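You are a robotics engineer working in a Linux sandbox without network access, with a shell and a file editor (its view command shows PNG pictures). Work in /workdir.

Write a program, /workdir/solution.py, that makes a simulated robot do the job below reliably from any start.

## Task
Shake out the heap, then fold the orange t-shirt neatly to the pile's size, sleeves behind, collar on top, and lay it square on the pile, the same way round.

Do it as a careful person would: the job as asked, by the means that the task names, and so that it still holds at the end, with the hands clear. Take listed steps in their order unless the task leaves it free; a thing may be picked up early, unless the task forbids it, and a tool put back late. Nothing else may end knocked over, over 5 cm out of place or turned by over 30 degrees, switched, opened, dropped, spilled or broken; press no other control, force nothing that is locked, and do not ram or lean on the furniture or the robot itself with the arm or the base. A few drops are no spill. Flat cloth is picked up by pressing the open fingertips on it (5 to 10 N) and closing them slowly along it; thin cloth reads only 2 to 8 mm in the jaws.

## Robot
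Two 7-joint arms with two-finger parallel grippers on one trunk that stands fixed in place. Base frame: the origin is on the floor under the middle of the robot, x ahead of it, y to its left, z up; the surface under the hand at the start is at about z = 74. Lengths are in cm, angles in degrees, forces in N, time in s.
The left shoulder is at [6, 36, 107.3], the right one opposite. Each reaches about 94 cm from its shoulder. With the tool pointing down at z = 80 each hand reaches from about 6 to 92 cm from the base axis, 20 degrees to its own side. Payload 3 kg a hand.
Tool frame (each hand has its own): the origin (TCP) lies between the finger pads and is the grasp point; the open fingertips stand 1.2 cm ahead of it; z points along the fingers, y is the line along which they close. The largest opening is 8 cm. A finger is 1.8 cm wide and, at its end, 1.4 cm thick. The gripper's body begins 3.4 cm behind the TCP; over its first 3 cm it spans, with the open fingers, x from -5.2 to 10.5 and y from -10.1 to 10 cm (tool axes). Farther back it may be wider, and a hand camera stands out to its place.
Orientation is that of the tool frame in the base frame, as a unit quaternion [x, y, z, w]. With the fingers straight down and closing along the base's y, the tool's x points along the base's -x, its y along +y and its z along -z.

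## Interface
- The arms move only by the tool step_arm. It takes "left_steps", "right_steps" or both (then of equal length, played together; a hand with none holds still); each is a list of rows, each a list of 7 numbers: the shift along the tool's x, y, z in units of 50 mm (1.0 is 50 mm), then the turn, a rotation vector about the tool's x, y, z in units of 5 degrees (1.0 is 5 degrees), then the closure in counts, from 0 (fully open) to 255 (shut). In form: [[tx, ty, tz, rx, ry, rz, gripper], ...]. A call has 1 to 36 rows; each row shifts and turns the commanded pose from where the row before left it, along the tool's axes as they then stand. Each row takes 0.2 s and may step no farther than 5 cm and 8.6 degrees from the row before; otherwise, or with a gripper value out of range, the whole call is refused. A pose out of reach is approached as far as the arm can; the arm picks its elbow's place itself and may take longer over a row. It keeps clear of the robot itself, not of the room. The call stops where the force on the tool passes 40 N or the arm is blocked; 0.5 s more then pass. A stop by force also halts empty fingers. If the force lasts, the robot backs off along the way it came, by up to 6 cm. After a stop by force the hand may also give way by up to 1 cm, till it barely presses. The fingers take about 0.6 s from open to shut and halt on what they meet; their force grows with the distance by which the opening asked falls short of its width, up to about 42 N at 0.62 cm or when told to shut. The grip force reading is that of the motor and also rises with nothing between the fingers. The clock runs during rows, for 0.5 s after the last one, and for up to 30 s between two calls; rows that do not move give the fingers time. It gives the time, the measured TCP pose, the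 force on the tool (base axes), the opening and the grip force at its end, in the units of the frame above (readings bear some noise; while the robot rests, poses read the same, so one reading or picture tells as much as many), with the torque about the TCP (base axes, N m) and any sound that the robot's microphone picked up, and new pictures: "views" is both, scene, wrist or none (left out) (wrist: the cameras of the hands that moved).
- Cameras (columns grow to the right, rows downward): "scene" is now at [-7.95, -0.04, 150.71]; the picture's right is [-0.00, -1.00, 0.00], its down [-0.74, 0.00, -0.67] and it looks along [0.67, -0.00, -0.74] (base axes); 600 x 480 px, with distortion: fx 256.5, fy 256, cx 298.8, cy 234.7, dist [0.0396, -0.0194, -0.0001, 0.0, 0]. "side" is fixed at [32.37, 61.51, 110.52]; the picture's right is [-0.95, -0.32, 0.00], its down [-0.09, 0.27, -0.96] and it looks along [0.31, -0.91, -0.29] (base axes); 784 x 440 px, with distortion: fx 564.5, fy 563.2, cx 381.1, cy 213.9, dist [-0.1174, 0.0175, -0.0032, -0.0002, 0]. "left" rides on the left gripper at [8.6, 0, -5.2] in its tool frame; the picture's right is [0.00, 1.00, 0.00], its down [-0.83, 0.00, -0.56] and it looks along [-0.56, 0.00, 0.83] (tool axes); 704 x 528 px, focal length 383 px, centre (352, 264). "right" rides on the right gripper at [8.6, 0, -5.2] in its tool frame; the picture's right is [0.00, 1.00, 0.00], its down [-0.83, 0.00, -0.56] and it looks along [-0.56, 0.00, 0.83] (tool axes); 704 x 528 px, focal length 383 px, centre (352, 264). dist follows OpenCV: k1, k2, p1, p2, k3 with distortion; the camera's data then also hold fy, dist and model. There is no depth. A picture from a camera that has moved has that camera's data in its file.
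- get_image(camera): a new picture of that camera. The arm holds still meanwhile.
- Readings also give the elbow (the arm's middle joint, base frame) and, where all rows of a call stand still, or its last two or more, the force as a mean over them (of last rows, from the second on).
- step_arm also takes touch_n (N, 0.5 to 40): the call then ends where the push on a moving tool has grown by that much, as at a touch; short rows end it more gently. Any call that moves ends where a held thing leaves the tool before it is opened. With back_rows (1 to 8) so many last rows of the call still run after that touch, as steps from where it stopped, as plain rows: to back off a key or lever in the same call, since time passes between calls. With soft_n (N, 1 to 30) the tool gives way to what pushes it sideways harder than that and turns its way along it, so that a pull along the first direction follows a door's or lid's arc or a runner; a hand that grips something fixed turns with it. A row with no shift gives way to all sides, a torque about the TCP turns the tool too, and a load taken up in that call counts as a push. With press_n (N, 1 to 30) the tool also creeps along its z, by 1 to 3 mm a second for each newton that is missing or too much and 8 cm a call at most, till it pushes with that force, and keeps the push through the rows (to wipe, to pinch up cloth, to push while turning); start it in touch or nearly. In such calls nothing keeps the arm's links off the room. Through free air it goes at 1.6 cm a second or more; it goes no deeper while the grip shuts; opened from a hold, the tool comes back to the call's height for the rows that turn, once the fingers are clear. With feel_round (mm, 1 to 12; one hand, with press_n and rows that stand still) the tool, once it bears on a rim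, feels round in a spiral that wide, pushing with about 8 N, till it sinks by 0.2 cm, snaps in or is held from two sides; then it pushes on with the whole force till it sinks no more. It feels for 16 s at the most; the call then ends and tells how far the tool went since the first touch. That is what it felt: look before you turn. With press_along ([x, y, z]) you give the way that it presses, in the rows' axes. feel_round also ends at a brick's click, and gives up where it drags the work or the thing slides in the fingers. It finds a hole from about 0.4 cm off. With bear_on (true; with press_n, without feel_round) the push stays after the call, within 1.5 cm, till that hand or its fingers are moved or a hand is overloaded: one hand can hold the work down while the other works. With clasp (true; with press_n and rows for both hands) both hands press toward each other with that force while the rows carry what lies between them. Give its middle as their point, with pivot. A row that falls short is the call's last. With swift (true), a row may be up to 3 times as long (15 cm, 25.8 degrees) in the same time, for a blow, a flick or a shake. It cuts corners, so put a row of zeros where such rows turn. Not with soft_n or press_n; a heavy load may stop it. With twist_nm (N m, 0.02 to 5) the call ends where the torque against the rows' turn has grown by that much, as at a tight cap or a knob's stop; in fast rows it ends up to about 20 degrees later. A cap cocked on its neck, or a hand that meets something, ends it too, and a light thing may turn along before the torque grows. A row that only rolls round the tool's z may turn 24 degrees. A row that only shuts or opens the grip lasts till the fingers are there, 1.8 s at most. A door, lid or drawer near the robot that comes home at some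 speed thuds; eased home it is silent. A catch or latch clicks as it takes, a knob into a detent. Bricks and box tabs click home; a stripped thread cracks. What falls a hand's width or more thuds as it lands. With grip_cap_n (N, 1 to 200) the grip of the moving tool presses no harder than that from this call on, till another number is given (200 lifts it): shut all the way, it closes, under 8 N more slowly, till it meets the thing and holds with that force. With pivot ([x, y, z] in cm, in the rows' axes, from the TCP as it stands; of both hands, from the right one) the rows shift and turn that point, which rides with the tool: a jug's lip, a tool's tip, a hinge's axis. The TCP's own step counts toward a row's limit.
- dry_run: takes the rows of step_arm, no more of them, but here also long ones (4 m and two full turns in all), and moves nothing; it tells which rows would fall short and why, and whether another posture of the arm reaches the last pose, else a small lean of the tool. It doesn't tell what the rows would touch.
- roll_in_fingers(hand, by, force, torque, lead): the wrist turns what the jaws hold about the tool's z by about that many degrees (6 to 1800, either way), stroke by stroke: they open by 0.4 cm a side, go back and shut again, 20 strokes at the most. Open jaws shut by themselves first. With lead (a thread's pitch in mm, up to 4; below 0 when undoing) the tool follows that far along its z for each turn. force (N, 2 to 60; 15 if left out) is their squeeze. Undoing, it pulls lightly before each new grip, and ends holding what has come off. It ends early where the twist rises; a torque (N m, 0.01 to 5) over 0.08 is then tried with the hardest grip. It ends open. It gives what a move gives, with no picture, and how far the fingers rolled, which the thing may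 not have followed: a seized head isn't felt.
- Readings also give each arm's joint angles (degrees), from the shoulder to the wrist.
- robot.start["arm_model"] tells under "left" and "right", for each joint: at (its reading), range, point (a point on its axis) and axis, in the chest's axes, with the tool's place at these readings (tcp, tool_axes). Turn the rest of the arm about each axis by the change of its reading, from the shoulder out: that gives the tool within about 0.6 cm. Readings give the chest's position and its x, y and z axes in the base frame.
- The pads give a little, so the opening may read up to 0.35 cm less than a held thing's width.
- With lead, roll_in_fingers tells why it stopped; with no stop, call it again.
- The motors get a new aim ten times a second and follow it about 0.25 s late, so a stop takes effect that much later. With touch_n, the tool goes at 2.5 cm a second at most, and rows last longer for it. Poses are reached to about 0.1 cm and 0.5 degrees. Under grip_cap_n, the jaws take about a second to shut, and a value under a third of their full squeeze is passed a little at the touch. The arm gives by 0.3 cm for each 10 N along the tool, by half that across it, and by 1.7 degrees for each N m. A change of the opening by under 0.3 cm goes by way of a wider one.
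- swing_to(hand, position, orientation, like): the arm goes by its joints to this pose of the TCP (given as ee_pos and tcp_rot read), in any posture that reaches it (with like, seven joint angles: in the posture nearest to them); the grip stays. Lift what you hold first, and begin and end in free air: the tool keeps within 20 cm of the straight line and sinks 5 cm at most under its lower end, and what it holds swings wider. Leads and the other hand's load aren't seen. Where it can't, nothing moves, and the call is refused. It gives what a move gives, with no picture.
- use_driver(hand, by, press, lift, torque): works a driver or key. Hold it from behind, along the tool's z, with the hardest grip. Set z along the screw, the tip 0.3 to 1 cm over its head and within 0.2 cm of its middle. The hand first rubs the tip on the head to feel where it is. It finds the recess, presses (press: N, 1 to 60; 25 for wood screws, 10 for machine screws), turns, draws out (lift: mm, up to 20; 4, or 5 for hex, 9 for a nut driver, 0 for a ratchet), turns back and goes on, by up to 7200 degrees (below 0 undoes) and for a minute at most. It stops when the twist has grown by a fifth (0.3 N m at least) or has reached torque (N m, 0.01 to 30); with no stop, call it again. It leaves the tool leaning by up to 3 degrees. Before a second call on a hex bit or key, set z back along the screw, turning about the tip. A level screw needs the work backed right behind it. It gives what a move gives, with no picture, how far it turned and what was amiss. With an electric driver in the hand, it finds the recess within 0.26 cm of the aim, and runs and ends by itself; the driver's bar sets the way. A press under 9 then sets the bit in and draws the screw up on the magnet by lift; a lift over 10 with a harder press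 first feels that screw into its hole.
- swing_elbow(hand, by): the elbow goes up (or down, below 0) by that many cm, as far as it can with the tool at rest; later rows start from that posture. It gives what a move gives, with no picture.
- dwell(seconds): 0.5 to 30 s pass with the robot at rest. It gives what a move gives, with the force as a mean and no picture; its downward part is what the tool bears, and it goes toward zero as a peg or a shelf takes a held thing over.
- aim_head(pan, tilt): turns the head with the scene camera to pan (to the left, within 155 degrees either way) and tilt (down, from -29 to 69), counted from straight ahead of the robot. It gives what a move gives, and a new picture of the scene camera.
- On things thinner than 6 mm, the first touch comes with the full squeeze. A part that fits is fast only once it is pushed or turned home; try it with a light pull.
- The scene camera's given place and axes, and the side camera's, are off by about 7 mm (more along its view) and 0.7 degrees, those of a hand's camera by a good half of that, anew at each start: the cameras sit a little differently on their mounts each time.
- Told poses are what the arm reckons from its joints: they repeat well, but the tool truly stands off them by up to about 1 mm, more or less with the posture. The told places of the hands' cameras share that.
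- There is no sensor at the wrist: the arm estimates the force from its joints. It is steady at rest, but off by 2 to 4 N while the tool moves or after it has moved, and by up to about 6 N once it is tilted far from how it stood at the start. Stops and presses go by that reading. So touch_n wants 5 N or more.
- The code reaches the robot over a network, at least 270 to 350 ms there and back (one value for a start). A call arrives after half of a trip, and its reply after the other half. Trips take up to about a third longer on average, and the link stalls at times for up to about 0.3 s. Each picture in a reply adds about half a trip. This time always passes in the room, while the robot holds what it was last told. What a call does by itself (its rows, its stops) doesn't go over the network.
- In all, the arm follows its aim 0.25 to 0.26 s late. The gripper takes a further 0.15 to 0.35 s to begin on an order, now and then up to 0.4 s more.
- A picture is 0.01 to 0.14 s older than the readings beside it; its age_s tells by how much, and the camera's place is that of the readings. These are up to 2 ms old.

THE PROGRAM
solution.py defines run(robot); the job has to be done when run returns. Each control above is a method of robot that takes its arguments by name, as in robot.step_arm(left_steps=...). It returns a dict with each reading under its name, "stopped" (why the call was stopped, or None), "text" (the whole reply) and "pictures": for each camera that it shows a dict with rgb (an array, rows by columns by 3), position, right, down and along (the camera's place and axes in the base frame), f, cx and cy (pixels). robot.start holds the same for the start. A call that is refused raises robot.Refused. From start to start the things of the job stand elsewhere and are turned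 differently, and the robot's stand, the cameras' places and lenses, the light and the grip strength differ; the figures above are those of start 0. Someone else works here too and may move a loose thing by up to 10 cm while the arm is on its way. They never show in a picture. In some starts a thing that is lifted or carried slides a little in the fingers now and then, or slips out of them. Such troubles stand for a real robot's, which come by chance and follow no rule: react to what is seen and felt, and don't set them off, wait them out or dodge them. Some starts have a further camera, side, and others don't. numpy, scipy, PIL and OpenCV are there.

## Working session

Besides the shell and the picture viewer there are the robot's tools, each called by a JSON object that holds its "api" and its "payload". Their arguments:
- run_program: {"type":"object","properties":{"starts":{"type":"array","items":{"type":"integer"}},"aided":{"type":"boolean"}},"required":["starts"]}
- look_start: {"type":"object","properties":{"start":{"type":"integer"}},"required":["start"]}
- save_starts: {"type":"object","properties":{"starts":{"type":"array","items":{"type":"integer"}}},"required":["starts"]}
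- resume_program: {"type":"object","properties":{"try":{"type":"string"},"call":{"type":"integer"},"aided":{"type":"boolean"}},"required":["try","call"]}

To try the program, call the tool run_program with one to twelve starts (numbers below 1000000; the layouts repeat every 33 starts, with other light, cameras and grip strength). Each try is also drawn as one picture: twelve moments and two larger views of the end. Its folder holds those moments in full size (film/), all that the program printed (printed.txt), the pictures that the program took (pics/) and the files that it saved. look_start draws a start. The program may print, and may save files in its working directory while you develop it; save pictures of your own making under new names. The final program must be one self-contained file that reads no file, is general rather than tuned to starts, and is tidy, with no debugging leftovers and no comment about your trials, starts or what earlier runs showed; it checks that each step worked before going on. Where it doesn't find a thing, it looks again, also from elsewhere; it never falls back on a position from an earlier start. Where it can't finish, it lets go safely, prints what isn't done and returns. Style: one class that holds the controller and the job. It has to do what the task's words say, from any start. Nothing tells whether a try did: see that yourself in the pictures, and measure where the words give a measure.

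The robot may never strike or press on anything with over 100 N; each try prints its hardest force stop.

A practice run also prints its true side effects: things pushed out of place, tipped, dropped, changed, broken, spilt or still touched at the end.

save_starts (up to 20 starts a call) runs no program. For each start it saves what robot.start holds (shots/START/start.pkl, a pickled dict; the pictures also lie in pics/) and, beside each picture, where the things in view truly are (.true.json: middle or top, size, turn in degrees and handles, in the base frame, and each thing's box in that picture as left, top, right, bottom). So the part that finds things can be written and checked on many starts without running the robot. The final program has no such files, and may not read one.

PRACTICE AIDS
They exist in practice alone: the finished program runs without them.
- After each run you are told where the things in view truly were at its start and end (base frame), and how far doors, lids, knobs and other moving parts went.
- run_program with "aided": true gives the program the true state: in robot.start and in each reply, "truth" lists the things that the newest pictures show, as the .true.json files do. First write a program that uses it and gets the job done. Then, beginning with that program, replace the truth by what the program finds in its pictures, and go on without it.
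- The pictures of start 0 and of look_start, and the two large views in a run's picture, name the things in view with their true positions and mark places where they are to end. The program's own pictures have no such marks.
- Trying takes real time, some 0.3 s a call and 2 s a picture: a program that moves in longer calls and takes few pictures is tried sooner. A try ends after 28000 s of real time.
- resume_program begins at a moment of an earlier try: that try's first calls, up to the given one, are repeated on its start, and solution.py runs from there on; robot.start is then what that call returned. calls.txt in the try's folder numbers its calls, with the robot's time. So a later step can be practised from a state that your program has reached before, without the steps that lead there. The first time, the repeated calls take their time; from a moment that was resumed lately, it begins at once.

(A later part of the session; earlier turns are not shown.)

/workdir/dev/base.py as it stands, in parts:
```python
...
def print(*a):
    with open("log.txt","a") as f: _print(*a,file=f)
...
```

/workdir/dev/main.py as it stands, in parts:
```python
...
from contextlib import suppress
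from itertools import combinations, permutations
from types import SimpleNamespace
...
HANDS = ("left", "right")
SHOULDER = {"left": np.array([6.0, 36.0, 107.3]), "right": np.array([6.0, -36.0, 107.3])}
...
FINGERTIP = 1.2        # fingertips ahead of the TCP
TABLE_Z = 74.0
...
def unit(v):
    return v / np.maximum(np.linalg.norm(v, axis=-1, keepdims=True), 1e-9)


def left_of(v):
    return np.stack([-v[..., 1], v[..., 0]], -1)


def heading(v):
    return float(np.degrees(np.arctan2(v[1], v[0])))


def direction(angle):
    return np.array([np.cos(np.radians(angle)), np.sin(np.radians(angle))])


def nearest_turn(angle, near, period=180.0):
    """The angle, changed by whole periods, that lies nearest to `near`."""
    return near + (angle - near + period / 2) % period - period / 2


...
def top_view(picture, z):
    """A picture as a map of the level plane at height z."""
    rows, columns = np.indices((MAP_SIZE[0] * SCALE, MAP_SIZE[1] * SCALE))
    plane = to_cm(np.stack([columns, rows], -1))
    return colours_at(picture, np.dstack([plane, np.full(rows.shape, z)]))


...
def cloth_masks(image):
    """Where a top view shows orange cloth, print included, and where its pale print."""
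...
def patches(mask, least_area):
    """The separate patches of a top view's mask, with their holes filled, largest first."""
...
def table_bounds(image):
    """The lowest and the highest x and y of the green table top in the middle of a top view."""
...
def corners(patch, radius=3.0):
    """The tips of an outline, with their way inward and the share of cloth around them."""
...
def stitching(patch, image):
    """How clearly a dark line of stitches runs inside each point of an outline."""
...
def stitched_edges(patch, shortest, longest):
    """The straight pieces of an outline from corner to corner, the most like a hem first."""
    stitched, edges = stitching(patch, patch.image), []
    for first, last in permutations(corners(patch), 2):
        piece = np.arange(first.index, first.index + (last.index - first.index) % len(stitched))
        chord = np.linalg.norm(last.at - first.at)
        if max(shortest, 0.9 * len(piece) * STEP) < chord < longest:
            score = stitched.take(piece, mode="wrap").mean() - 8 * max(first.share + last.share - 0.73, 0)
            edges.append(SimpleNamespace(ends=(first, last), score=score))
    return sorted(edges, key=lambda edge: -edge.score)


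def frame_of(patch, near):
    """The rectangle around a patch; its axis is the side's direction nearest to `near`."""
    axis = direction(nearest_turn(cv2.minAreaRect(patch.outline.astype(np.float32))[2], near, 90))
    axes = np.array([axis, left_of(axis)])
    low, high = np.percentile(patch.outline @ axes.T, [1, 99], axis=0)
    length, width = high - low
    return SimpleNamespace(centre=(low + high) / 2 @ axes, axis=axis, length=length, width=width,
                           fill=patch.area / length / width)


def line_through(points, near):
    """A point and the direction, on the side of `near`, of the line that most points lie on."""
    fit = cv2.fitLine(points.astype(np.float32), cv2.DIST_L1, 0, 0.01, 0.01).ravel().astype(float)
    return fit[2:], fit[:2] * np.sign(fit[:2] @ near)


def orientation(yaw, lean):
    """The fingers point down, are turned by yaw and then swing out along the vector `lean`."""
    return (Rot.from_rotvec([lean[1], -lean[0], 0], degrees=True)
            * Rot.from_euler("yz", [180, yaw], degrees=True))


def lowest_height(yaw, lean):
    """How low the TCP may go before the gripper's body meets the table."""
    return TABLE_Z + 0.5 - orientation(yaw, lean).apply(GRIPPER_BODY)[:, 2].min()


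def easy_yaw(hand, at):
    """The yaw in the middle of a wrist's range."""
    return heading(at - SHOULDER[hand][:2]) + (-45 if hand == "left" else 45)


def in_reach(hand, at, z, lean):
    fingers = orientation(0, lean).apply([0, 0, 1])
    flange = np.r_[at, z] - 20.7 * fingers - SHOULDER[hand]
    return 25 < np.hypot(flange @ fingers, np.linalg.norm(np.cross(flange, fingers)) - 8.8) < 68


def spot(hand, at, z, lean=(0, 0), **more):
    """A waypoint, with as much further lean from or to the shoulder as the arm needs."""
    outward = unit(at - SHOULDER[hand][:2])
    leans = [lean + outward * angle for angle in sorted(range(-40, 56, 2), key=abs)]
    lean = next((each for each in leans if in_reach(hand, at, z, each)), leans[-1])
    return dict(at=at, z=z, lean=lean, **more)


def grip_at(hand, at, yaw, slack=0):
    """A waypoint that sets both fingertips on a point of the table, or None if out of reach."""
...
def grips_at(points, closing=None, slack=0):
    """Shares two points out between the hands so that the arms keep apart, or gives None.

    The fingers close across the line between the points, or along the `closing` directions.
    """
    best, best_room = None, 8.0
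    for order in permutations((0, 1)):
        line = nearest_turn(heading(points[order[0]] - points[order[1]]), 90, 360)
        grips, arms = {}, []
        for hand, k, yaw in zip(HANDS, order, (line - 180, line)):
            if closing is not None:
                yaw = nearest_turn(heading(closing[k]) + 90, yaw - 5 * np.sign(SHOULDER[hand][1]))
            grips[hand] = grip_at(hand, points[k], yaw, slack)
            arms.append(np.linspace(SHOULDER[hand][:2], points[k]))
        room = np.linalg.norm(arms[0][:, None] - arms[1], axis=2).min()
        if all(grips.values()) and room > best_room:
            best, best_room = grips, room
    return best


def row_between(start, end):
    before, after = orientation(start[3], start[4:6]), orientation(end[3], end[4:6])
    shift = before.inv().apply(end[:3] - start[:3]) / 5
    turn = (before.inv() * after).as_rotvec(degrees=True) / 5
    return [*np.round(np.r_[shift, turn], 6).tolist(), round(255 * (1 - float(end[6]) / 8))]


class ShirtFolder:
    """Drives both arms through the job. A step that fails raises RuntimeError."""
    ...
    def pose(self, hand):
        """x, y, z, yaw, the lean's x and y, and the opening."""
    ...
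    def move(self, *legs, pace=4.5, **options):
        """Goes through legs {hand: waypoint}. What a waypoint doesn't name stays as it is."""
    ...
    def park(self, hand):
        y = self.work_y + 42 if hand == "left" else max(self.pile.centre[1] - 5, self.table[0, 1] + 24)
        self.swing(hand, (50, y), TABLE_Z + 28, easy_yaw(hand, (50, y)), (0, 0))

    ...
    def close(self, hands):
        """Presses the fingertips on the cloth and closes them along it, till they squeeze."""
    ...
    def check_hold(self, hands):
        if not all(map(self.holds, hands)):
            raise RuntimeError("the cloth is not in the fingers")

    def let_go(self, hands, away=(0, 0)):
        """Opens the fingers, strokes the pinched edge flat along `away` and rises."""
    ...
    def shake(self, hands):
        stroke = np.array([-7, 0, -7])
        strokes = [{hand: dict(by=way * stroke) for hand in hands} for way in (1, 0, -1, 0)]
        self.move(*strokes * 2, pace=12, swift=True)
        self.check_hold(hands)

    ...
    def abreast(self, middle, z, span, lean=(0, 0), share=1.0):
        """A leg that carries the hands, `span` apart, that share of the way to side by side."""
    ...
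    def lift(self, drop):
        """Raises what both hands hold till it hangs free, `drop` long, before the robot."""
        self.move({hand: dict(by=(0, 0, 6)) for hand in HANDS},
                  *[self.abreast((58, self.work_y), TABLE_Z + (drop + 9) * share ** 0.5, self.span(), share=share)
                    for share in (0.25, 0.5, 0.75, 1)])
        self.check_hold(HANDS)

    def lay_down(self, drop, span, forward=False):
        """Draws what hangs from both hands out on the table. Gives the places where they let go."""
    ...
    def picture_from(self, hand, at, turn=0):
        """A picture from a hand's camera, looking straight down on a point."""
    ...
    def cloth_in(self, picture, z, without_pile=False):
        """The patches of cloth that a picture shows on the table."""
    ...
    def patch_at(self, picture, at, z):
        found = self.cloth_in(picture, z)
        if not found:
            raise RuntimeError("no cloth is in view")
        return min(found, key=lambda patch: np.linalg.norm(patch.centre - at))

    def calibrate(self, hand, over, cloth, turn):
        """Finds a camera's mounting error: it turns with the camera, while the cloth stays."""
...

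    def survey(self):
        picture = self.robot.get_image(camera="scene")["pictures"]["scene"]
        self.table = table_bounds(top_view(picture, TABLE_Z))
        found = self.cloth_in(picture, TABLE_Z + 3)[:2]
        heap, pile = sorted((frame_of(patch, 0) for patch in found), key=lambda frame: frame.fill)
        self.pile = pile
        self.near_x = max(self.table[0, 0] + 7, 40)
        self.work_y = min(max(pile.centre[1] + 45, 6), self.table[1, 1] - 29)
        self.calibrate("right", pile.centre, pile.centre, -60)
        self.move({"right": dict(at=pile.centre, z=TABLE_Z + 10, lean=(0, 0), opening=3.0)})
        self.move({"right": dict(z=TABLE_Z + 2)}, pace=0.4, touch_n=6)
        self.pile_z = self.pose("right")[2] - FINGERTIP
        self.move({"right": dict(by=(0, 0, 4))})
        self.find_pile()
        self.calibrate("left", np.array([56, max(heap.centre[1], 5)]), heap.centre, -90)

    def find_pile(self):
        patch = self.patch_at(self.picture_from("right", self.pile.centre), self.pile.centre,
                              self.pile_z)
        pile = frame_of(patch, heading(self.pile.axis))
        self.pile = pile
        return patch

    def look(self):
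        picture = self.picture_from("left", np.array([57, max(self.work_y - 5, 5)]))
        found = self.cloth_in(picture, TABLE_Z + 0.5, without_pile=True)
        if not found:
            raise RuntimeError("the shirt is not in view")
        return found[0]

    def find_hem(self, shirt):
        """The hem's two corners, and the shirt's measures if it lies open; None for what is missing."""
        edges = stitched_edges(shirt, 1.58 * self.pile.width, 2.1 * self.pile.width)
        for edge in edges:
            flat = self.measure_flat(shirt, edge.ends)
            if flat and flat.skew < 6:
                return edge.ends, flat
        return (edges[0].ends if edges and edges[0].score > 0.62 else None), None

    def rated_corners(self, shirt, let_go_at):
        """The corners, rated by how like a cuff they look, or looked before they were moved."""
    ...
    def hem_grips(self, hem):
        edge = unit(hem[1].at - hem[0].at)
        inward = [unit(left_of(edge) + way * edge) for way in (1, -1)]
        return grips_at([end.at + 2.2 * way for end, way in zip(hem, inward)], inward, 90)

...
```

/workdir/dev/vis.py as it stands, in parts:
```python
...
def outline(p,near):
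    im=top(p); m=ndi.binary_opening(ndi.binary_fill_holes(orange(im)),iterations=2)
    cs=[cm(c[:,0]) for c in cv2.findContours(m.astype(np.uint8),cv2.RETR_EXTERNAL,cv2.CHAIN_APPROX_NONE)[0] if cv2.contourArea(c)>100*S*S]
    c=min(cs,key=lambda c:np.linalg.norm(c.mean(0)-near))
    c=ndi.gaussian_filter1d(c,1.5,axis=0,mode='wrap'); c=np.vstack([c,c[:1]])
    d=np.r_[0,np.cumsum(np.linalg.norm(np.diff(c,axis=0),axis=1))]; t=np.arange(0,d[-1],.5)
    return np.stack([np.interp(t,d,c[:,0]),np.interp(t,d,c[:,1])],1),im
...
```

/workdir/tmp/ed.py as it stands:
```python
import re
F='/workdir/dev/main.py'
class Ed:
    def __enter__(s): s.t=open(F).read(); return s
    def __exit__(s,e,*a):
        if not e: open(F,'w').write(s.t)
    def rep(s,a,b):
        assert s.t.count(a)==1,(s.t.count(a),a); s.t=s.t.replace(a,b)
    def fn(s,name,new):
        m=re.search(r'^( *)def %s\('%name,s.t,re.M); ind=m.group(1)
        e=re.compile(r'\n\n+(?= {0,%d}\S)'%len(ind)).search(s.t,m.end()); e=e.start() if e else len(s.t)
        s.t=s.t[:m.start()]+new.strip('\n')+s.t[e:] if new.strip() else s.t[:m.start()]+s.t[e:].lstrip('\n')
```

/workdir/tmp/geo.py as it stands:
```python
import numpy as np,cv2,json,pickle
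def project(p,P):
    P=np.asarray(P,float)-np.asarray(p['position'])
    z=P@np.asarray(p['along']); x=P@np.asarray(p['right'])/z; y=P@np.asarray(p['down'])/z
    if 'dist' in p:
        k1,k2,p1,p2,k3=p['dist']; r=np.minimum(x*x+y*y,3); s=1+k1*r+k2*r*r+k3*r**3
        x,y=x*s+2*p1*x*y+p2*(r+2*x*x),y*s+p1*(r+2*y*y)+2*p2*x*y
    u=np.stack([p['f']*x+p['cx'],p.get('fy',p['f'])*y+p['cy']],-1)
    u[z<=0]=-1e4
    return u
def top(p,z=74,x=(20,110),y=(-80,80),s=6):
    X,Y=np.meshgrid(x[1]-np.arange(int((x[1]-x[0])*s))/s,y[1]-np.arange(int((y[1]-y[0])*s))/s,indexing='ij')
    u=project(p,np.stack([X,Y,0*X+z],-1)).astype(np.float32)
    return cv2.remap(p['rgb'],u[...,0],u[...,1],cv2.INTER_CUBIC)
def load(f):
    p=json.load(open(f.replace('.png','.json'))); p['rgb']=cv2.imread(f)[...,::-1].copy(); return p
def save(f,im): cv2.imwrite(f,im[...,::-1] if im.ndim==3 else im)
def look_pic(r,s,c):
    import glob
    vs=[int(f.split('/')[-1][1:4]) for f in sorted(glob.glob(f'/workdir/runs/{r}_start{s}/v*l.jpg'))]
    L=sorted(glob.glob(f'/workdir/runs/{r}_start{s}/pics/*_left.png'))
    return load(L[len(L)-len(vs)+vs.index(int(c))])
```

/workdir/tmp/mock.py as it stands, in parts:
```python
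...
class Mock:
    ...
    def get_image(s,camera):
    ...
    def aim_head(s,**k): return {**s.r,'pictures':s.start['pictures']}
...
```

View /workdir/tmp/m.png

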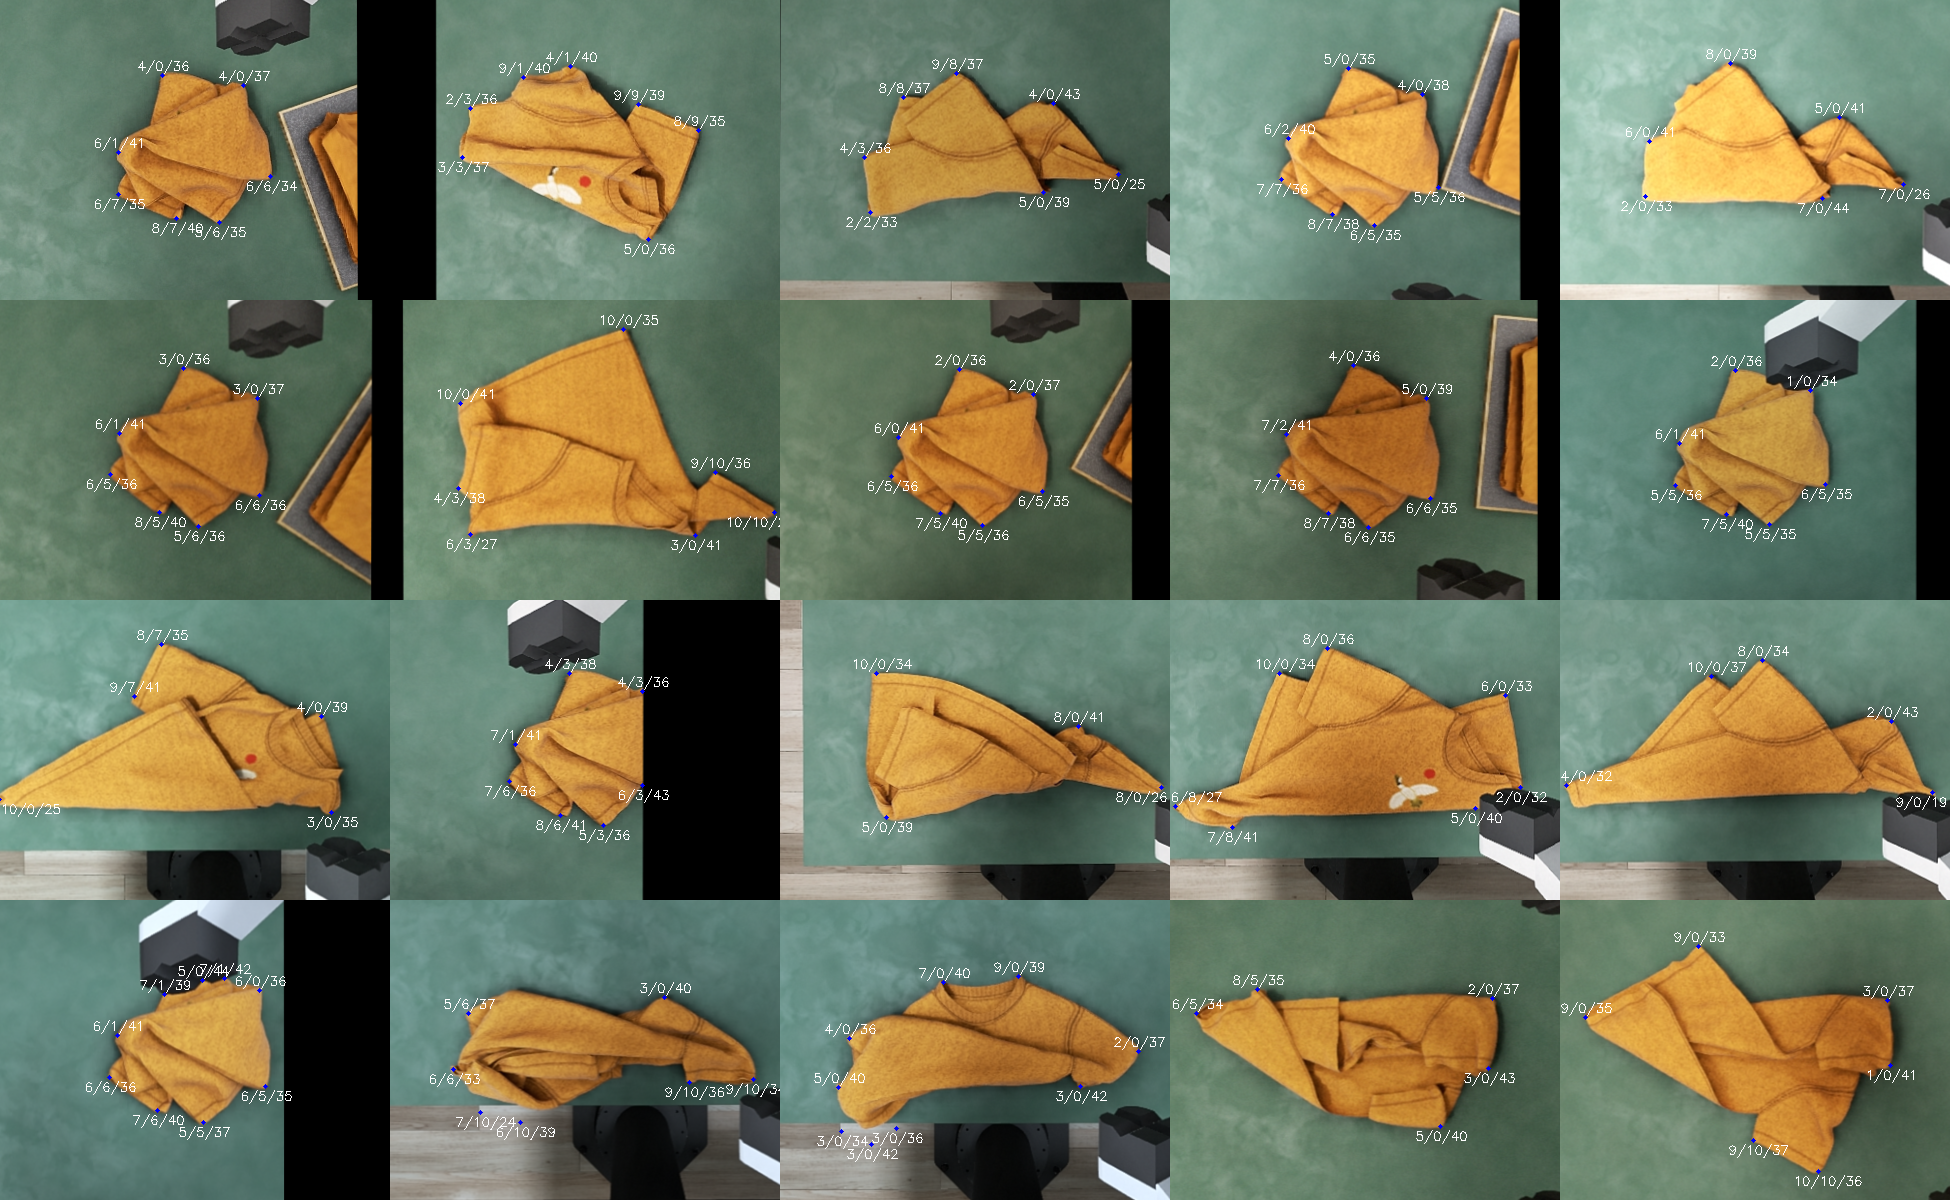

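```bash
cd /workdir; cp dev/main.py dev/main_v13.py; cd tmp; cat > e1.py <<'E'
from ed import Ed
with Ed() as e:
    t=e.t; e.t=t[:t.index("    def survey(self):")]+'''    def survey(self):
        """Finds the table, the heap and the pile, and feels how high the pile is."""
        picture = self.robot.get_image(camera="scene")["pictures"]["scene"]
        for pan in (0, -20, 20, 0):
            self.table = table_bounds(top_view(picture, TABLE_Z))
            found = [frame_of(patch, 0) for patch in self.cloth_in(picture, TABLE_Z + 3)[:2]]
            if len(found) == 2:
                break
            self.move({hand: spot(hand, SHOULDER[hand][:2] + (40, 0), TABLE_Z + 45) for hand in HANDS})
            picture = self.robot.aim_head(pan=pan, tilt=48)["pictures"]["scene"]
        else:
            raise RuntimeError("the heap and the pile are not in view")
        heap, self.pile = sorted(found, key=lambda frame: frame.fill)
        self.near_x = max(self.table[0, 0] + 8, 40)
        self.calibrate("right", self.pile.centre, self.pile.centre, -60)
        self.move({"right": dict(at=self.pile.centre, z=TABLE_Z + 10, lean=(0, 0), opening=3.0)})
        self.move({"right": dict(z=TABLE_Z + 2)}, pace=0.4, touch_n=6)
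        self.pile_z = self.pose("right")[2] - FINGERTIP
        self.move({"right": dict(by=(0, 0, 4))})
        self.find_pile()
        self.calibrate("left", np.array([56, max(heap.centre[1], 5)]), heap.centre, -90)

    def view_pile(self, z):
        return self.patch_at(self.picture_from("right", self.pile.centre), self.pile.centre, z)

    def find_pile(self):
        """Measures the pile, its axis towards the collar, and picks the place to work beside it."""
        patch = self.view_pile(self.pile_z - 1.5)
        frames = [frame_of(patch, near) for near in (0, 90, 180, 270)]
        self.pile = max((frame for frame in frames if frame.length >= frame.width), key=lambda frame: frame.notch)
        self.work_y = min(max(self.pile.centre[1] + 45, 6), self.table[1, 1] - 29)

    def look(self):
        """The shirt on the table beside the pile, or None."""
        for shift in (-5, 15, -25):
            picture = self.picture_from("left", np.array([57, np.clip(self.work_y + shift, 5, 36)]))
            for shirt in self.cloth_in(picture, TABLE_Z + 0.5, without_pile=True):
                if shirt.area > 150:
                    return shirt
        return None

    # Shaking out

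    def draw_out(self, hand):
        """Shakes the shirt out from one hand and draws it out on the table."""
        start = np.array([55, self.work_y - 22])
        end = start + (4, 46) if hand == "left" else np.array([50, 26])
        self.move({hand: spot(hand, self.pose(hand)[:2], TABLE_Z + (26 if hand == "left" else 50))},
                  {hand: spot(hand, start + (0, 12), TABLE_Z + 56)})
        self.shake([hand])
        self.move({hand: spot(hand, start, TABLE_Z + 42, yaw=-25 if hand == "left" else 60)},
                  {hand: spot(hand, end, TABLE_Z + 4)})
        self.let_go([hand])

    def lift_by_corner(self, tips):
        for hand, tip in product(HANDS, tips):
            yaw = nearest_turn(heading(tip.inward) + 90, easy_yaw(hand, tip.at))
            if grip := grip_at(hand, tip.at + 2 * tip.inward, yaw, 90):
                self.pinch({hand: grip}, clear=7)
                return self.draw_out(hand)
        raise RuntimeError("the shirt lies out of reach")

    def fetch(self):
        """Brings the shirt back from the pile, or from close by it."""
        cloth = self.cloth_in(self.picture_from("right", self.pile.centre), TABLE_Z + 1, without_pile=True)
        at = cloth[0].centre if cloth else self.pile.centre - 4 * self.pile.axis
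        self.pinch({"right": grip_at("right", at, 160, 60)}, width=6, clear=13)
        self.draw_out("right")

    def shake_out(self, grips, drop, forward=False):
        """Stretches and shakes the shirt between two corners, and draws it out on the table."""
        self.pinch(grips)
        self.lift(drop)
        middle, z = (58, self.work_y), TABLE_Z + drop + 9
        self.move(self.abreast(middle, z, 56), pace=1, touch_n=5)
        span = self.span() - 1.5
        self.move(self.abreast(middle, z, span))
        self.shake(HANDS)
        return self.lay_down(drop, span, forward)

    def shake_by_hem(self, hem, grips, flat):
        """Lays the shirt out from its hem, face up if the face is known, and strokes the hem flat."""
        top_faces_robot = (hem[1].at - hem[0].at) @ (grips["left"]["at"] - grips["right"]["at"]) > 0
        forward = bool(flat) and flat.face_up == top_faces_robot
        places = self.shake_out(grips, 2.25 * self.pile.width, forward)
        way = np.array([1 if forward else -1, 0])
        middle = (places["left"] + places["right"]) / 2 - 5 * way
        for hand, side in (("right", 0), ("right", -0.5), ("left", 0.5)):
            yaw = nearest_turn(heading(-way), easy_yaw(hand, middle), 360)
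            if grip := grip_at(hand, middle + (0, side * self.pile.width) + 10 * way, yaw, 45):
                self.touch({hand: dict(grip, at=grip["at"] - 10 * way)}, width=8, clear=3.5)
                self.move({hand: dict(by=(0, 0, 0.5))}, {hand: dict(at=grip["at"])},
                          {hand: spot(hand, grip["at"], TABLE_Z + 8, grip["lean"])}, pace=1.5)

    def spread(self):
        """Shakes the shirt out till it lies flat and face up, and gives its measures."""
        let_go_at, seen, allowed_flaw = [], [], 1.6
        for _ in range(14):
            try:
                shirt = self.look()
                if not shirt:
                    self.fetch()
                    continue
                hem, flat = find_hem(shirt, self.pile.width)
                if flat and flat.face_up and abs(flat.axis[0]) > 0.95:
                    if flat.flaw < allowed_flaw:
                        return flat
                    allowed_flaw += 0.5
                tips, let_go_at = rated_corners(shirt, self.pile.width, let_go_at), []
                repeats = sum(overlap(shirt.mask, mask) > 0.82 for mask in seen)
                seen.append(shirt.mask)
                if hem and (grips := hem_grips(hem)) and (flat or repeats < 2):
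                    self.shake_by_hem(hem, grips, flat)
                elif pairs := corner_pairs(tips)[repeats:]:
                    for hand, at in self.shake_out(pairs[0], 1.9 * self.pile.width).items():
                        held = min(tips, key=lambda tip: np.linalg.norm(tip.at - pairs[0][hand]["at"]))
                        let_go_at.append((at, held.cuff))
                else:
                    tips.sort(key=lambda tip: tip.share - 0.1 * tip.seam + 0.01 * tip.at[0])
                    self.lift_by_corner(tips[repeats:] + tips)
            except RuntimeError as setback:
                self.recover(setback)
        raise RuntimeError("the shirt would not come flat")

    # Folding

    def fold_first_side(self, flat):
        """Lifts the shirt by one fold line and lays it face down, so that this side falls on top."""
        side = -np.sign(flat.axis[0]) * (self.pile.width / 2 + 0.2)
        shoulder = flat.along[np.abs(flat.across - side) < 0.6].max()
        origin = flat.base + side * left_of(flat.axis)
        near, far = sorted((origin + 1.8 * flat.axis, origin + (shoulder - 2.4) * flat.axis), key=tuple)
        line = heading(far - near)
        self.pinch({"left": grip_at("left", far, line - 180, 15), "right": grip_at("right", near, line, 15)})
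        drop = 0.78 * flat.width + abs(side)
        self.lift(drop - 4)
        self.lay_down(drop, self.span() + 0.5)

    def fold_second_side(self, strip):
        """Takes the hem's corner and the cuff over in a flat arch, so that the collar is in the middle."""
        width = np.clip(2 * strip.collar, self.pile.width - 0.4, self.pile.width + 1.1)
        cuff = np.where(strip.along > strip.length / 2, strip.across, 0).argmax()
        points = np.array([(1.7, strip.hem_width - 1.3), (strip.along[cuff], strip.across[cuff] - 2)])
        way = -strip.axes[1]
        travel = dict(zip(HANDS if strip.axes[0, 1] < 0 else HANDS[::-1], 2 * (points[:, 1] - width) - 2.7))
        self.pinch(grips_at(strip.origin + points @ strip.axes, way, 45))
        starts = {hand: self.pose(hand) for hand in HANDS}
        self.move(*[{hand: spot(hand, start[:2] + share * travel[hand] * way,
                                start[2] + 1.8 * share + np.sin(angle) * min(0.36 * travel[hand], 8),
                                start[4:6] - way * 24 * angle / np.pi) for hand, start in starts.items()}
                    for angle in np.linspace(0, np.pi, 9)[1:] for share in [(1 - np.cos(angle)) / 2]], pace=2.5)
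        self.check_hold(HANDS)
        self.let_go(HANDS, way)

    def fold_in_half(self, strip):
        """Lays the hem on the shoulders. The hands are close together, so the wrists lean apart."""
        way, away = strip.axes
        at = {"left": strip.origin + (1.2, strip.hem_width - 2.5) @ strip.axes,
              "right": strip.origin + (1.2, 2.5) @ strip.axes}
        yaw = {"left": heading(away) - 180, "right": heading(away)}
        apart = {"left": -12 * away, "right": 17 * away}
        self.pinch({hand: dict(at=at[hand], yaw=yaw[hand], lean=apart[hand] - 5 * way) for hand in HANDS})
        travel = 2 * (strip.length - self.pile.length) - 6.5
        pull = np.clip(at["right"][1] + travel - 25, 0, 15)
        end = travel - pull
        trail = {"left": 20 * way, "right": -8 * way}
        self.move(*[{hand: spot(hand, at[hand] + along * way, TABLE_Z + z, apart[hand] - share * trail[hand])
                     for hand in HANDS}
                    for along, z, share in ((0, 8, 0), (-pull, 14, 0), (end - 18, 16, 0.5), (end - 5, 10, 1),
                                            (end, 4.5, 1))], pace=2.5)
        self.check_hold(HANDS)
        self.let_go(HANDS, way)

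    def fold(self, flat):
        """Makes the three folds, measuring the shirt after each, and gives the frame of the packet."""
        self.fold_first_side(flat)
        to_collar = np.array([0, np.sign(flat.axis[0])])
        for _ in range(6):
            shirt = self.look()
            if not shirt or shirt.print_area > 6:
                break
            strip, frame = measure_strip(shirt, to_collar), frame_of(shirt, heading(to_collar))
            narrow = abs(frame.width - self.pile.width) < 2.3 and frame.fill > 0.86
            if narrow and abs(frame.length - self.pile.length) < 2.3:
                return frame
            if abs(strip.length - flat.length) > 3 or abs(strip.collar - self.pile.width / 2) > 2:
                break
            try:
                if narrow:
                    self.fold_in_half(strip)
                elif abs(strip.hem_width - (flat.width + self.pile.width) / 2) < 2.5:
                    self.fold_second_side(strip)
                else:
                    break
            except RuntimeError as setback:
                self.recover(setback)
        raise RuntimeError("a fold came out uneven")

    # Stacking

    def lay_on_pile(self, packet):
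        """Hangs the packet from its fold and draws it over the pile, which turns it face up."""
        self.find_pile()
        way, top, drop = self.pile.axis, self.pile_z, packet.length - 4.5
        grip = packet.centre - (packet.length / 2 - 4.4) * packet.axis
        end = self.pile.centre - (packet.length / 2 - 6.8) * way
        yaw = nearest_turn(heading(packet.axis) - 90, 30)
        self.pinch({"right": dict(at=grip, yaw=yaw, lean=(0, 0))}, width=8, clear=6)
        self.move({"right": spot("right", grip, TABLE_Z + 12)},
                  {"right": spot("right", grip, top + drop + 3)}, pace=2.5)
        self.check_hold(["right"])
        yaw = nearest_turn(yaw + heading(-way) - heading(packet.axis), easy_yaw("right", end), 360)
        legs = [{"right": spot("right", end + ahead * way, top + z, lean * way, yaw=yaw)}
                for ahead, z, lean in ((drop + 5, drop + 3, 0), (drop + 7, drop - 3.5, 0), (drop - 5, drop - 6, 0),
                                       (5, 6, 12), (0, 4.2, 18), (-12, 3.6, 0), (-12, 15, 0))]
        self.move(*legs[:2], pace=3)
        self.move(*legs[2:5], pace=2)
        self.move({"right": dict(opening=8.0)}, {"right": dict(rows=2)})
        self.move(*legs[5:], pace=2)

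    def smooth(self):
        """Spreads the fingers on the shirt, which presses out the creases of the grip."""
        yaw = nearest_turn(heading(self.pile.axis), 30)
        for along, width, push in ((5.5, 2.5, 3), (4, 4, 3), (-7.5, 5, 8)):
            at = self.pile.centre + along * self.pile.axis
            self.touch({"right": dict(at=at, yaw=yaw, lean=(0, 0))}, width, clear=self.pile_z + 7 - TABLE_Z)
            self.move({"right": dict(by=(0, 0, -0.01), opening=8.0, rows=6)}, {"right": dict(rows=2)}, press_n=push)
            self.move({"right": dict(z=self.pile_z + 8)})

    def square_up(self):
        """Slides the shirt under the fingertips till none of its edges overhangs the pile."""
        pile = self.pile
        axes = np.array([pile.axis, left_of(pile.axis)])
        for allowed in (0.9, 1.2, 1.5, 2.0):
            patch = self.view_pile(self.pile_z + 1.5)
            low, high = np.percentile((patch.outline - pile.centre) @ axes.T, [1, 99], axis=0)
            excess = high - low - (pile.length, pile.width)
            if patch.print_area < 6 or excess.max() > 8:
                break
            if np.abs(low + high).max() < allowed and excess.max() < 3:
                return
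            shift = -0.9 * (low + high) @ axes
            self.touch({"right": dict(at=pile.centre - shift, yaw=nearest_turn(heading(pile.axis), 30), lean=(0, 0))},
                       width=8, clear=self.pile_z + 7 - TABLE_Z)
            self.move({"right": dict(by=(0, 0, -0.01), rows=2)}, {"right": dict(at=pile.centre)}, pace=0.4, press_n=4)
            self.move({"right": dict(z=self.pile_z + 12)})
        raise RuntimeError("the shirt does not lie square on the pile")

    # The job

    def recover(self, setback):
        """Puts down on the table whatever is still held, and takes the hands up."""
        print("Setback:", setback)
        holding = [hand for hand in HANDS if self.opening[hand] == 0 and self.readings[hand + "_finger_gap"] > 0.08]
        if holding:
            poses = {hand: self.pose(hand) for hand in holding}
            shift = (self.near_x + 10, self.work_y) - np.mean(list(poses.values()), axis=0)[:2]
            if max(pose[2] for pose in poses.values()) > TABLE_Z + 8:
                with suppress(RuntimeError):
                    self.move(*[{hand: spot(hand, pose[:2] + shift, z or pose[2]) for hand, pose in poses.items()}
                                for z in (None, TABLE_Z + 8)])
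        for hand in HANDS[::-1]:
            with suppress(RuntimeError):
                self.let_go([hand])

    def run(self):
        undone = "the shirt is not shaken out, folded or on the pile"
        for _ in range(5):
            try:
                if self.work_y is None:
                    self.survey()
                flat = self.spread()
                undone = "the shirt is not folded neatly, nor on the pile"
                packet = self.fold(flat)
                undone = "the folded shirt does not lie neatly on the pile"
                self.lay_on_pile(packet)
                self.smooth()
                self.square_up()
                return
            except (RuntimeError, self.robot.Refused) as setback:
                self.recover(setback)
        print("Not done:", undone)


def run(robot):
    ShirtFolder(robot).run()
'''
    e.fn("pinch",'''
    def touch(self, grips, width, clear):
        """Sets the fingertips, `width` apart, down at {hand: waypoint}, feeling from `clear` over the table."""
        if not grips or not all(grips.values()):
            raise RuntimeError("the cloth lies out of reach")
        for hand in set(HANDS) - set(grips):
            self.park(hand)
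        self.move({hand: dict(grip, z=TABLE_Z + clear + 7, opening=width) for hand, grip in grips.items()},
                  {hand: dict(z=TABLE_Z + clear) for hand in grips})
        self.move({hand: dict(z=TABLE_Z + 0.6) for hand in grips}, pace=1, touch_n=5.5)

    def pinch(self, grips, width=4.0, clear=4.5):
        self.touch(grips, width, clear)
        self.close(grips)
''')
    e.fn("frame_of",'''
def frame_of(patch, near):
    """The rectangle around a patch; its axis is the side's direction nearest to `near`.

    Its notch is the depth of the hollow, such as a collar makes, in the side that the axis points at.
    """
    axis = direction(nearest_turn(cv2.minAreaRect(patch.outline.astype(np.float32))[2], near, 90))
    axes = np.array([axis, left_of(axis)])
    low, high = np.percentile(patch.outline @ axes.T, [1, 99], axis=0)
    length, width = high - low
    along, across = (patch.outline @ axes.T - (low + high) / 2).T
    return SimpleNamespace(centre=(low + high) / 2 @ axes, axis=axis, length=length, width=width,
                           fill=patch.area / length / width, notch=length / 2 - along[np.abs(across) < 1].max())


def overlap(one, other):
    return np.count_nonzero(one & other) / np.count_nonzero(one | other)


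def measure_flat(shirt, hem):
    """The middle line and the sizes of a shirt that lies open, and its worst flaw in cm; or None."""
    base, edge = (hem[0].at + hem[1].at) / 2, hem[1].at - hem[0].at
    along = (shirt.outline - base) @ left_of(unit(edge))
    if along.max() < 1.18 * np.linalg.norm(edge):
        return None
    top = shirt.outline[along > along.max() - 2.5]
    waist = shirt.outline[(along > 4) & (along < 15)]
    collar, waist = ((part[(part @ edge).argmin()] + part[(part @ edge).argmax()]) / 2 for part in (top, waist))
    axis = unit(collar - waist)
    along, across = ((shirt.outline - waist) @ np.array([axis, left_of(axis)]).T).T
    width = 2 * np.median(np.abs(across[np.abs(along) < 3]))
    hem_at = np.median(along[(along < 0) & (np.abs(across) < 0.36 * width)])
    body = (np.abs(across) < 0.36 * width) | (along - hem_at < 0.6 * width)
    along, base = along - hem_at, waist + hem_at * axis
    expected = np.vstack([(shirt.outline - 2 * across[:, None] * left_of(axis))[body],
                          base + np.outer((-0.5, 0.5), width * left_of(axis))])
    flaw = np.linalg.norm(expected[:, None] - shirt.outline, axis=2).min(1).max()
    return SimpleNamespace(base=base, axis=axis, width=width, length=along.max(), along=along, across=across,
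                           flaw=max(flaw, 1.37 * width - along.max()), face_up=shirt.print_area > 6)


def find_hem(shirt, folded_width):
    """The hem's two corners, and the shirt's measures if it lies open; None for what is missing."""
    edges = stitched_edges(shirt, 1.4 * folded_width, 2.05 * folded_width)
    flats = [(edge.ends, flat) for edge in edges if (flat := measure_flat(shirt, edge.ends)) and flat.flaw < 5.5]
    if flats:
        return min(flats, key=lambda found: found[1].flaw)
    hems = [edge.ends for edge in edges if edge.score > 0.62 and edge.length > 1.55 * folded_width]
    return (hems[0] if hems else None), None


def rated_corners(shirt, folded_width, let_go_at):
    """The corners, rated by how like a stitched corner, best a cuff's, they look or looked before."""
    tips, stitched = corners(shirt), stitching(shirt, shirt.image)
    cuffs = stitched_edges(shirt, 0.3 * folded_width, 0.6 * folded_width)
    for tip in tips:
        earlier = [cuff for at, cuff in let_go_at if np.linalg.norm(tip.at - at) < 7]
        tip.seam = max(stitched.take(tip.index + way * np.arange(4, 24), mode="wrap").mean() for way in (1, -1))
        tip.cuff = max([0, *earlier, *(edge.score for edge in cuffs for end in edge.ends if end.index == tip.index)])
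        tip.rating, tip.was_held = 0.7 * tip.cuff + 0.7 * tip.seam - 2 * tip.share, bool(earlier)
    return tips


def measure_strip(shirt, to_collar):
    """The shirt's outline along and across its folded near edge, counted from the hem."""
    normal = left_of(unit(np.roll(shirt.outline, -3, 0) - np.roll(shirt.outline, 3, 0)))
    near_edge = shirt.outline[(normal[:, 0] > 0.9) & (shirt.outline[:, 0] < shirt.centre[0])]
    origin, axis = line_through(near_edge if len(near_edge) > 5 else shirt.outline, to_collar)
    axes = np.array([axis, left_of(axis) * np.sign(left_of(axis)[0])])
    along, across = ((shirt.outline - origin) @ axes.T).T
    hem = np.percentile(along, 6)
    along = along - hem
    top = across[along > along.max() - 1.5]
    return SimpleNamespace(origin=origin + hem * axis, axes=axes, along=along, across=across, length=along.max(),
                           collar=(top.min() + top.max()) / 2, hem_width=across[np.abs(along - 2.5) < 1].max())
''')
    e.rep("SimpleNamespace(ends=(first, last), score=score)","SimpleNamespace(ends=(first, last), length=chord, score=score)")
    e.rep("combinations, permutations","combinations, permutations, product")
    e.rep("heading(closing[k])","heading(closing)"); e.rep("along the `closing` directions","along the `closing` direction")
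    e.rep('''def row_between(''','''def hem_grips(hem):
    edge = unit(hem[1].at - hem[0].at)
    points = [end.at + 0.8 * left_of(edge) + inset * edge for end, inset in zip(hem, (2, -2))]
    return grips_at(points, left_of(edge), 90)


def corner_pairs(tips):
    """Grips for pairs of corners that are far apart and were not both just held, the best first."""
    pairs = [(one.rating + other.rating + 0.015 * gap, (one, other)) for one, other in combinations(tips, 2)
             if (gap := np.linalg.norm(one.at - other.at)) > 25 and not (one.was_held and other.was_held)]
    return [grips for _, pair in sorted(pairs, key=lambda rated: -rated[0])
            if (grips := grips_at([tip.at + 2 * tip.inward for tip in pair], slack=90))]


def row_between(''')
E
python3 e1.py; cd ..; cat > tmp/t9.py <<'E'
import sys,glob,numpy as np
sys.path[:0]=['/workdir/dev','/workdir/tmp']
from geo import *
from main import *
for a in sys.argv[1:]:
    r,s,cs=a.split(':')
    for c in cs.split(','):
        p=look_pic(r,s,c); im=top_view(p,74.5); m,pale=cloth_masks(im); m[int((125-34.5)*7):]=0; pa=patches(m,100)[0]; pa.image=im; pa.print_area=np.count_nonzero(pale&pa.mask)/49
        hem,f=find_hem(pa,18.5); st=measure_strip(pa,np.array([0,1.])); fr=frame_of(pa,90)
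        print(r,s,c,'hem',bool(hem),f and 'w%.1f l%.1f flaw%.1f'%(f.width,f.length,f.flaw),'print%.0f'%pa.print_area,'| strip l%.1f c%.1f hw%.1f fr %.1f %.1f %.2f'%(st.length,st.collar,st.hem_width,fr.length,fr.width,fr.fill))
E
python3 tmp/t9.py 013:3:86,100,114,125,135 013:7:86,100,111,121 013:11:72,83,93 013:15:75 013:17:61,70,112 013:24:60 012:7:81,90,98 012:19:86 012:0:57 010:7:62 025:11:16,31 026:11:8,15
```

```text
013 3 86 hem True w31.2 l41.0 flaw1.8 print15 | strip l38.0 c28.2 hw35.5 fr 40.8 42.0 0.74
013 3 100 hem True w31.7 l44.0 flaw2.5 print16 | strip l38.2 c18.5 hw37.4 fr 40.9 43.6 0.77
013 3 114 hem True w31.8 l43.9 flaw2.2 print16 | strip l38.5 c31.9 hw38.5 fr 39.1 43.6 0.81
013 3 125 hem False None print0 | strip l43.6 c7.1 hw25.2 fr 43.4 33.8 0.76
013 3 135 hem False None print0 | strip l43.5 c7.3 hw18.7 fr 43.3 19.3 0.94
013 7 86 hem True None print0 | strip l46.5 c0.9 hw7.7 fr 47.9 34.2 0.70
013 7 100 hem True w31.6 l40.8 flaw2.5 print19 | strip l36.7 c27.4 hw36.9 fr 37.8 40.6 0.81
013 7 111 hem False None print0 | strip l39.5 c9.2 hw22.9 fr 40.2 34.4 0.72
013 7 121 hem False None print0 | strip l40.1 c9.2 hw16.9 fr 40.6 18.6 0.90
013 11 72 hem True w31.3 l40.6 flaw2.3 print19 | strip l40.2 c29.1 hw34.3 fr 42.3 40.9 0.73
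013 11 83 hem True w24.9 l38.9 flaw5.2 print0 | strip l38.9 c8.4 hw24.1 fr 40.7 33.4 0.71
013 11 93 hem False None print0 | strip l39.6 c8.5 hw20.6 fr 39.7 22.3 0.80
013 15 75 hem True w30.3 l39.5 flaw2.0 print15 | strip l34.8 c26.9 hw34.6 fr 37.0 40.0 0.81
013 17 61 hem True w31.1 l40.4 flaw2.6 print14 | strip l40.3 c26.9 hw33.5 fr 40.7 40.9 0.74
013 17 70 hem False None print14 | strip l40.4 c22.1 hw28.0 fr 41.1 34.6 0.75
013 17 112 hem True w31.2 l40.8 flaw2.0 print15 | strip l38.2 c27.6 hw33.4 fr 38.3 41.5 0.78
013 24 60 hem True w32.3 l41.6 flaw2.6 print16 | strip l40.5 c29.9 hw34.7 fr 41.2 41.3 0.77
012 7 81 hem True w31.4 l44.4 flaw1.5 print19 | strip l37.0 c31.5 hw39.8 fr 38.5 43.9 0.80
012 7 90 hem False None print0 | strip l44.3 c9.2 hw25.6 fr 44.1 29.8 0.85
012 7 98 hem False None print0 | strip l44.1 c9.1 hw16.6 fr 44.0 17.8 0.91
012 19 86 hem True w31.5 l43.9 flaw1.3 print18 | strip l41.3 c34.1 hw36.8 fr 44.0 43.4 0.72
012 0 57 hem True w32.4 l44.3 flaw1.1 print17 | strip l36.1 c33.6 hw40.1 fr 37.3 44.0 0.84
010 7 62 hem True w32.6 l41.7 flaw2.9 print20 | strip l42.5 c28.4 hw35.4 fr 44.8 41.5 0.74
025 11 16 hem True w32.3 l43.9 flaw1.4 print19 | strip l39.6 c31.6 hw36.6 fr 41.1 43.6 0.78
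025 11 31 hem True w32.0 l43.7 flaw1.6 print0 | strip l34.2 c13.4 hw42.5 fr 35.6 43.4 0.85
026 11 8 hem True w31.3 l43.6 flaw3.1 print20 | strip l40.3 c31.5 hw37.6 fr 41.4 44.7 0.73
026 11 15 hem True w31.3 l44.2 flaw3.6 print19 | strip l40.3 c31.8 hw37.9 fr 42.5 44.1 0.72
```

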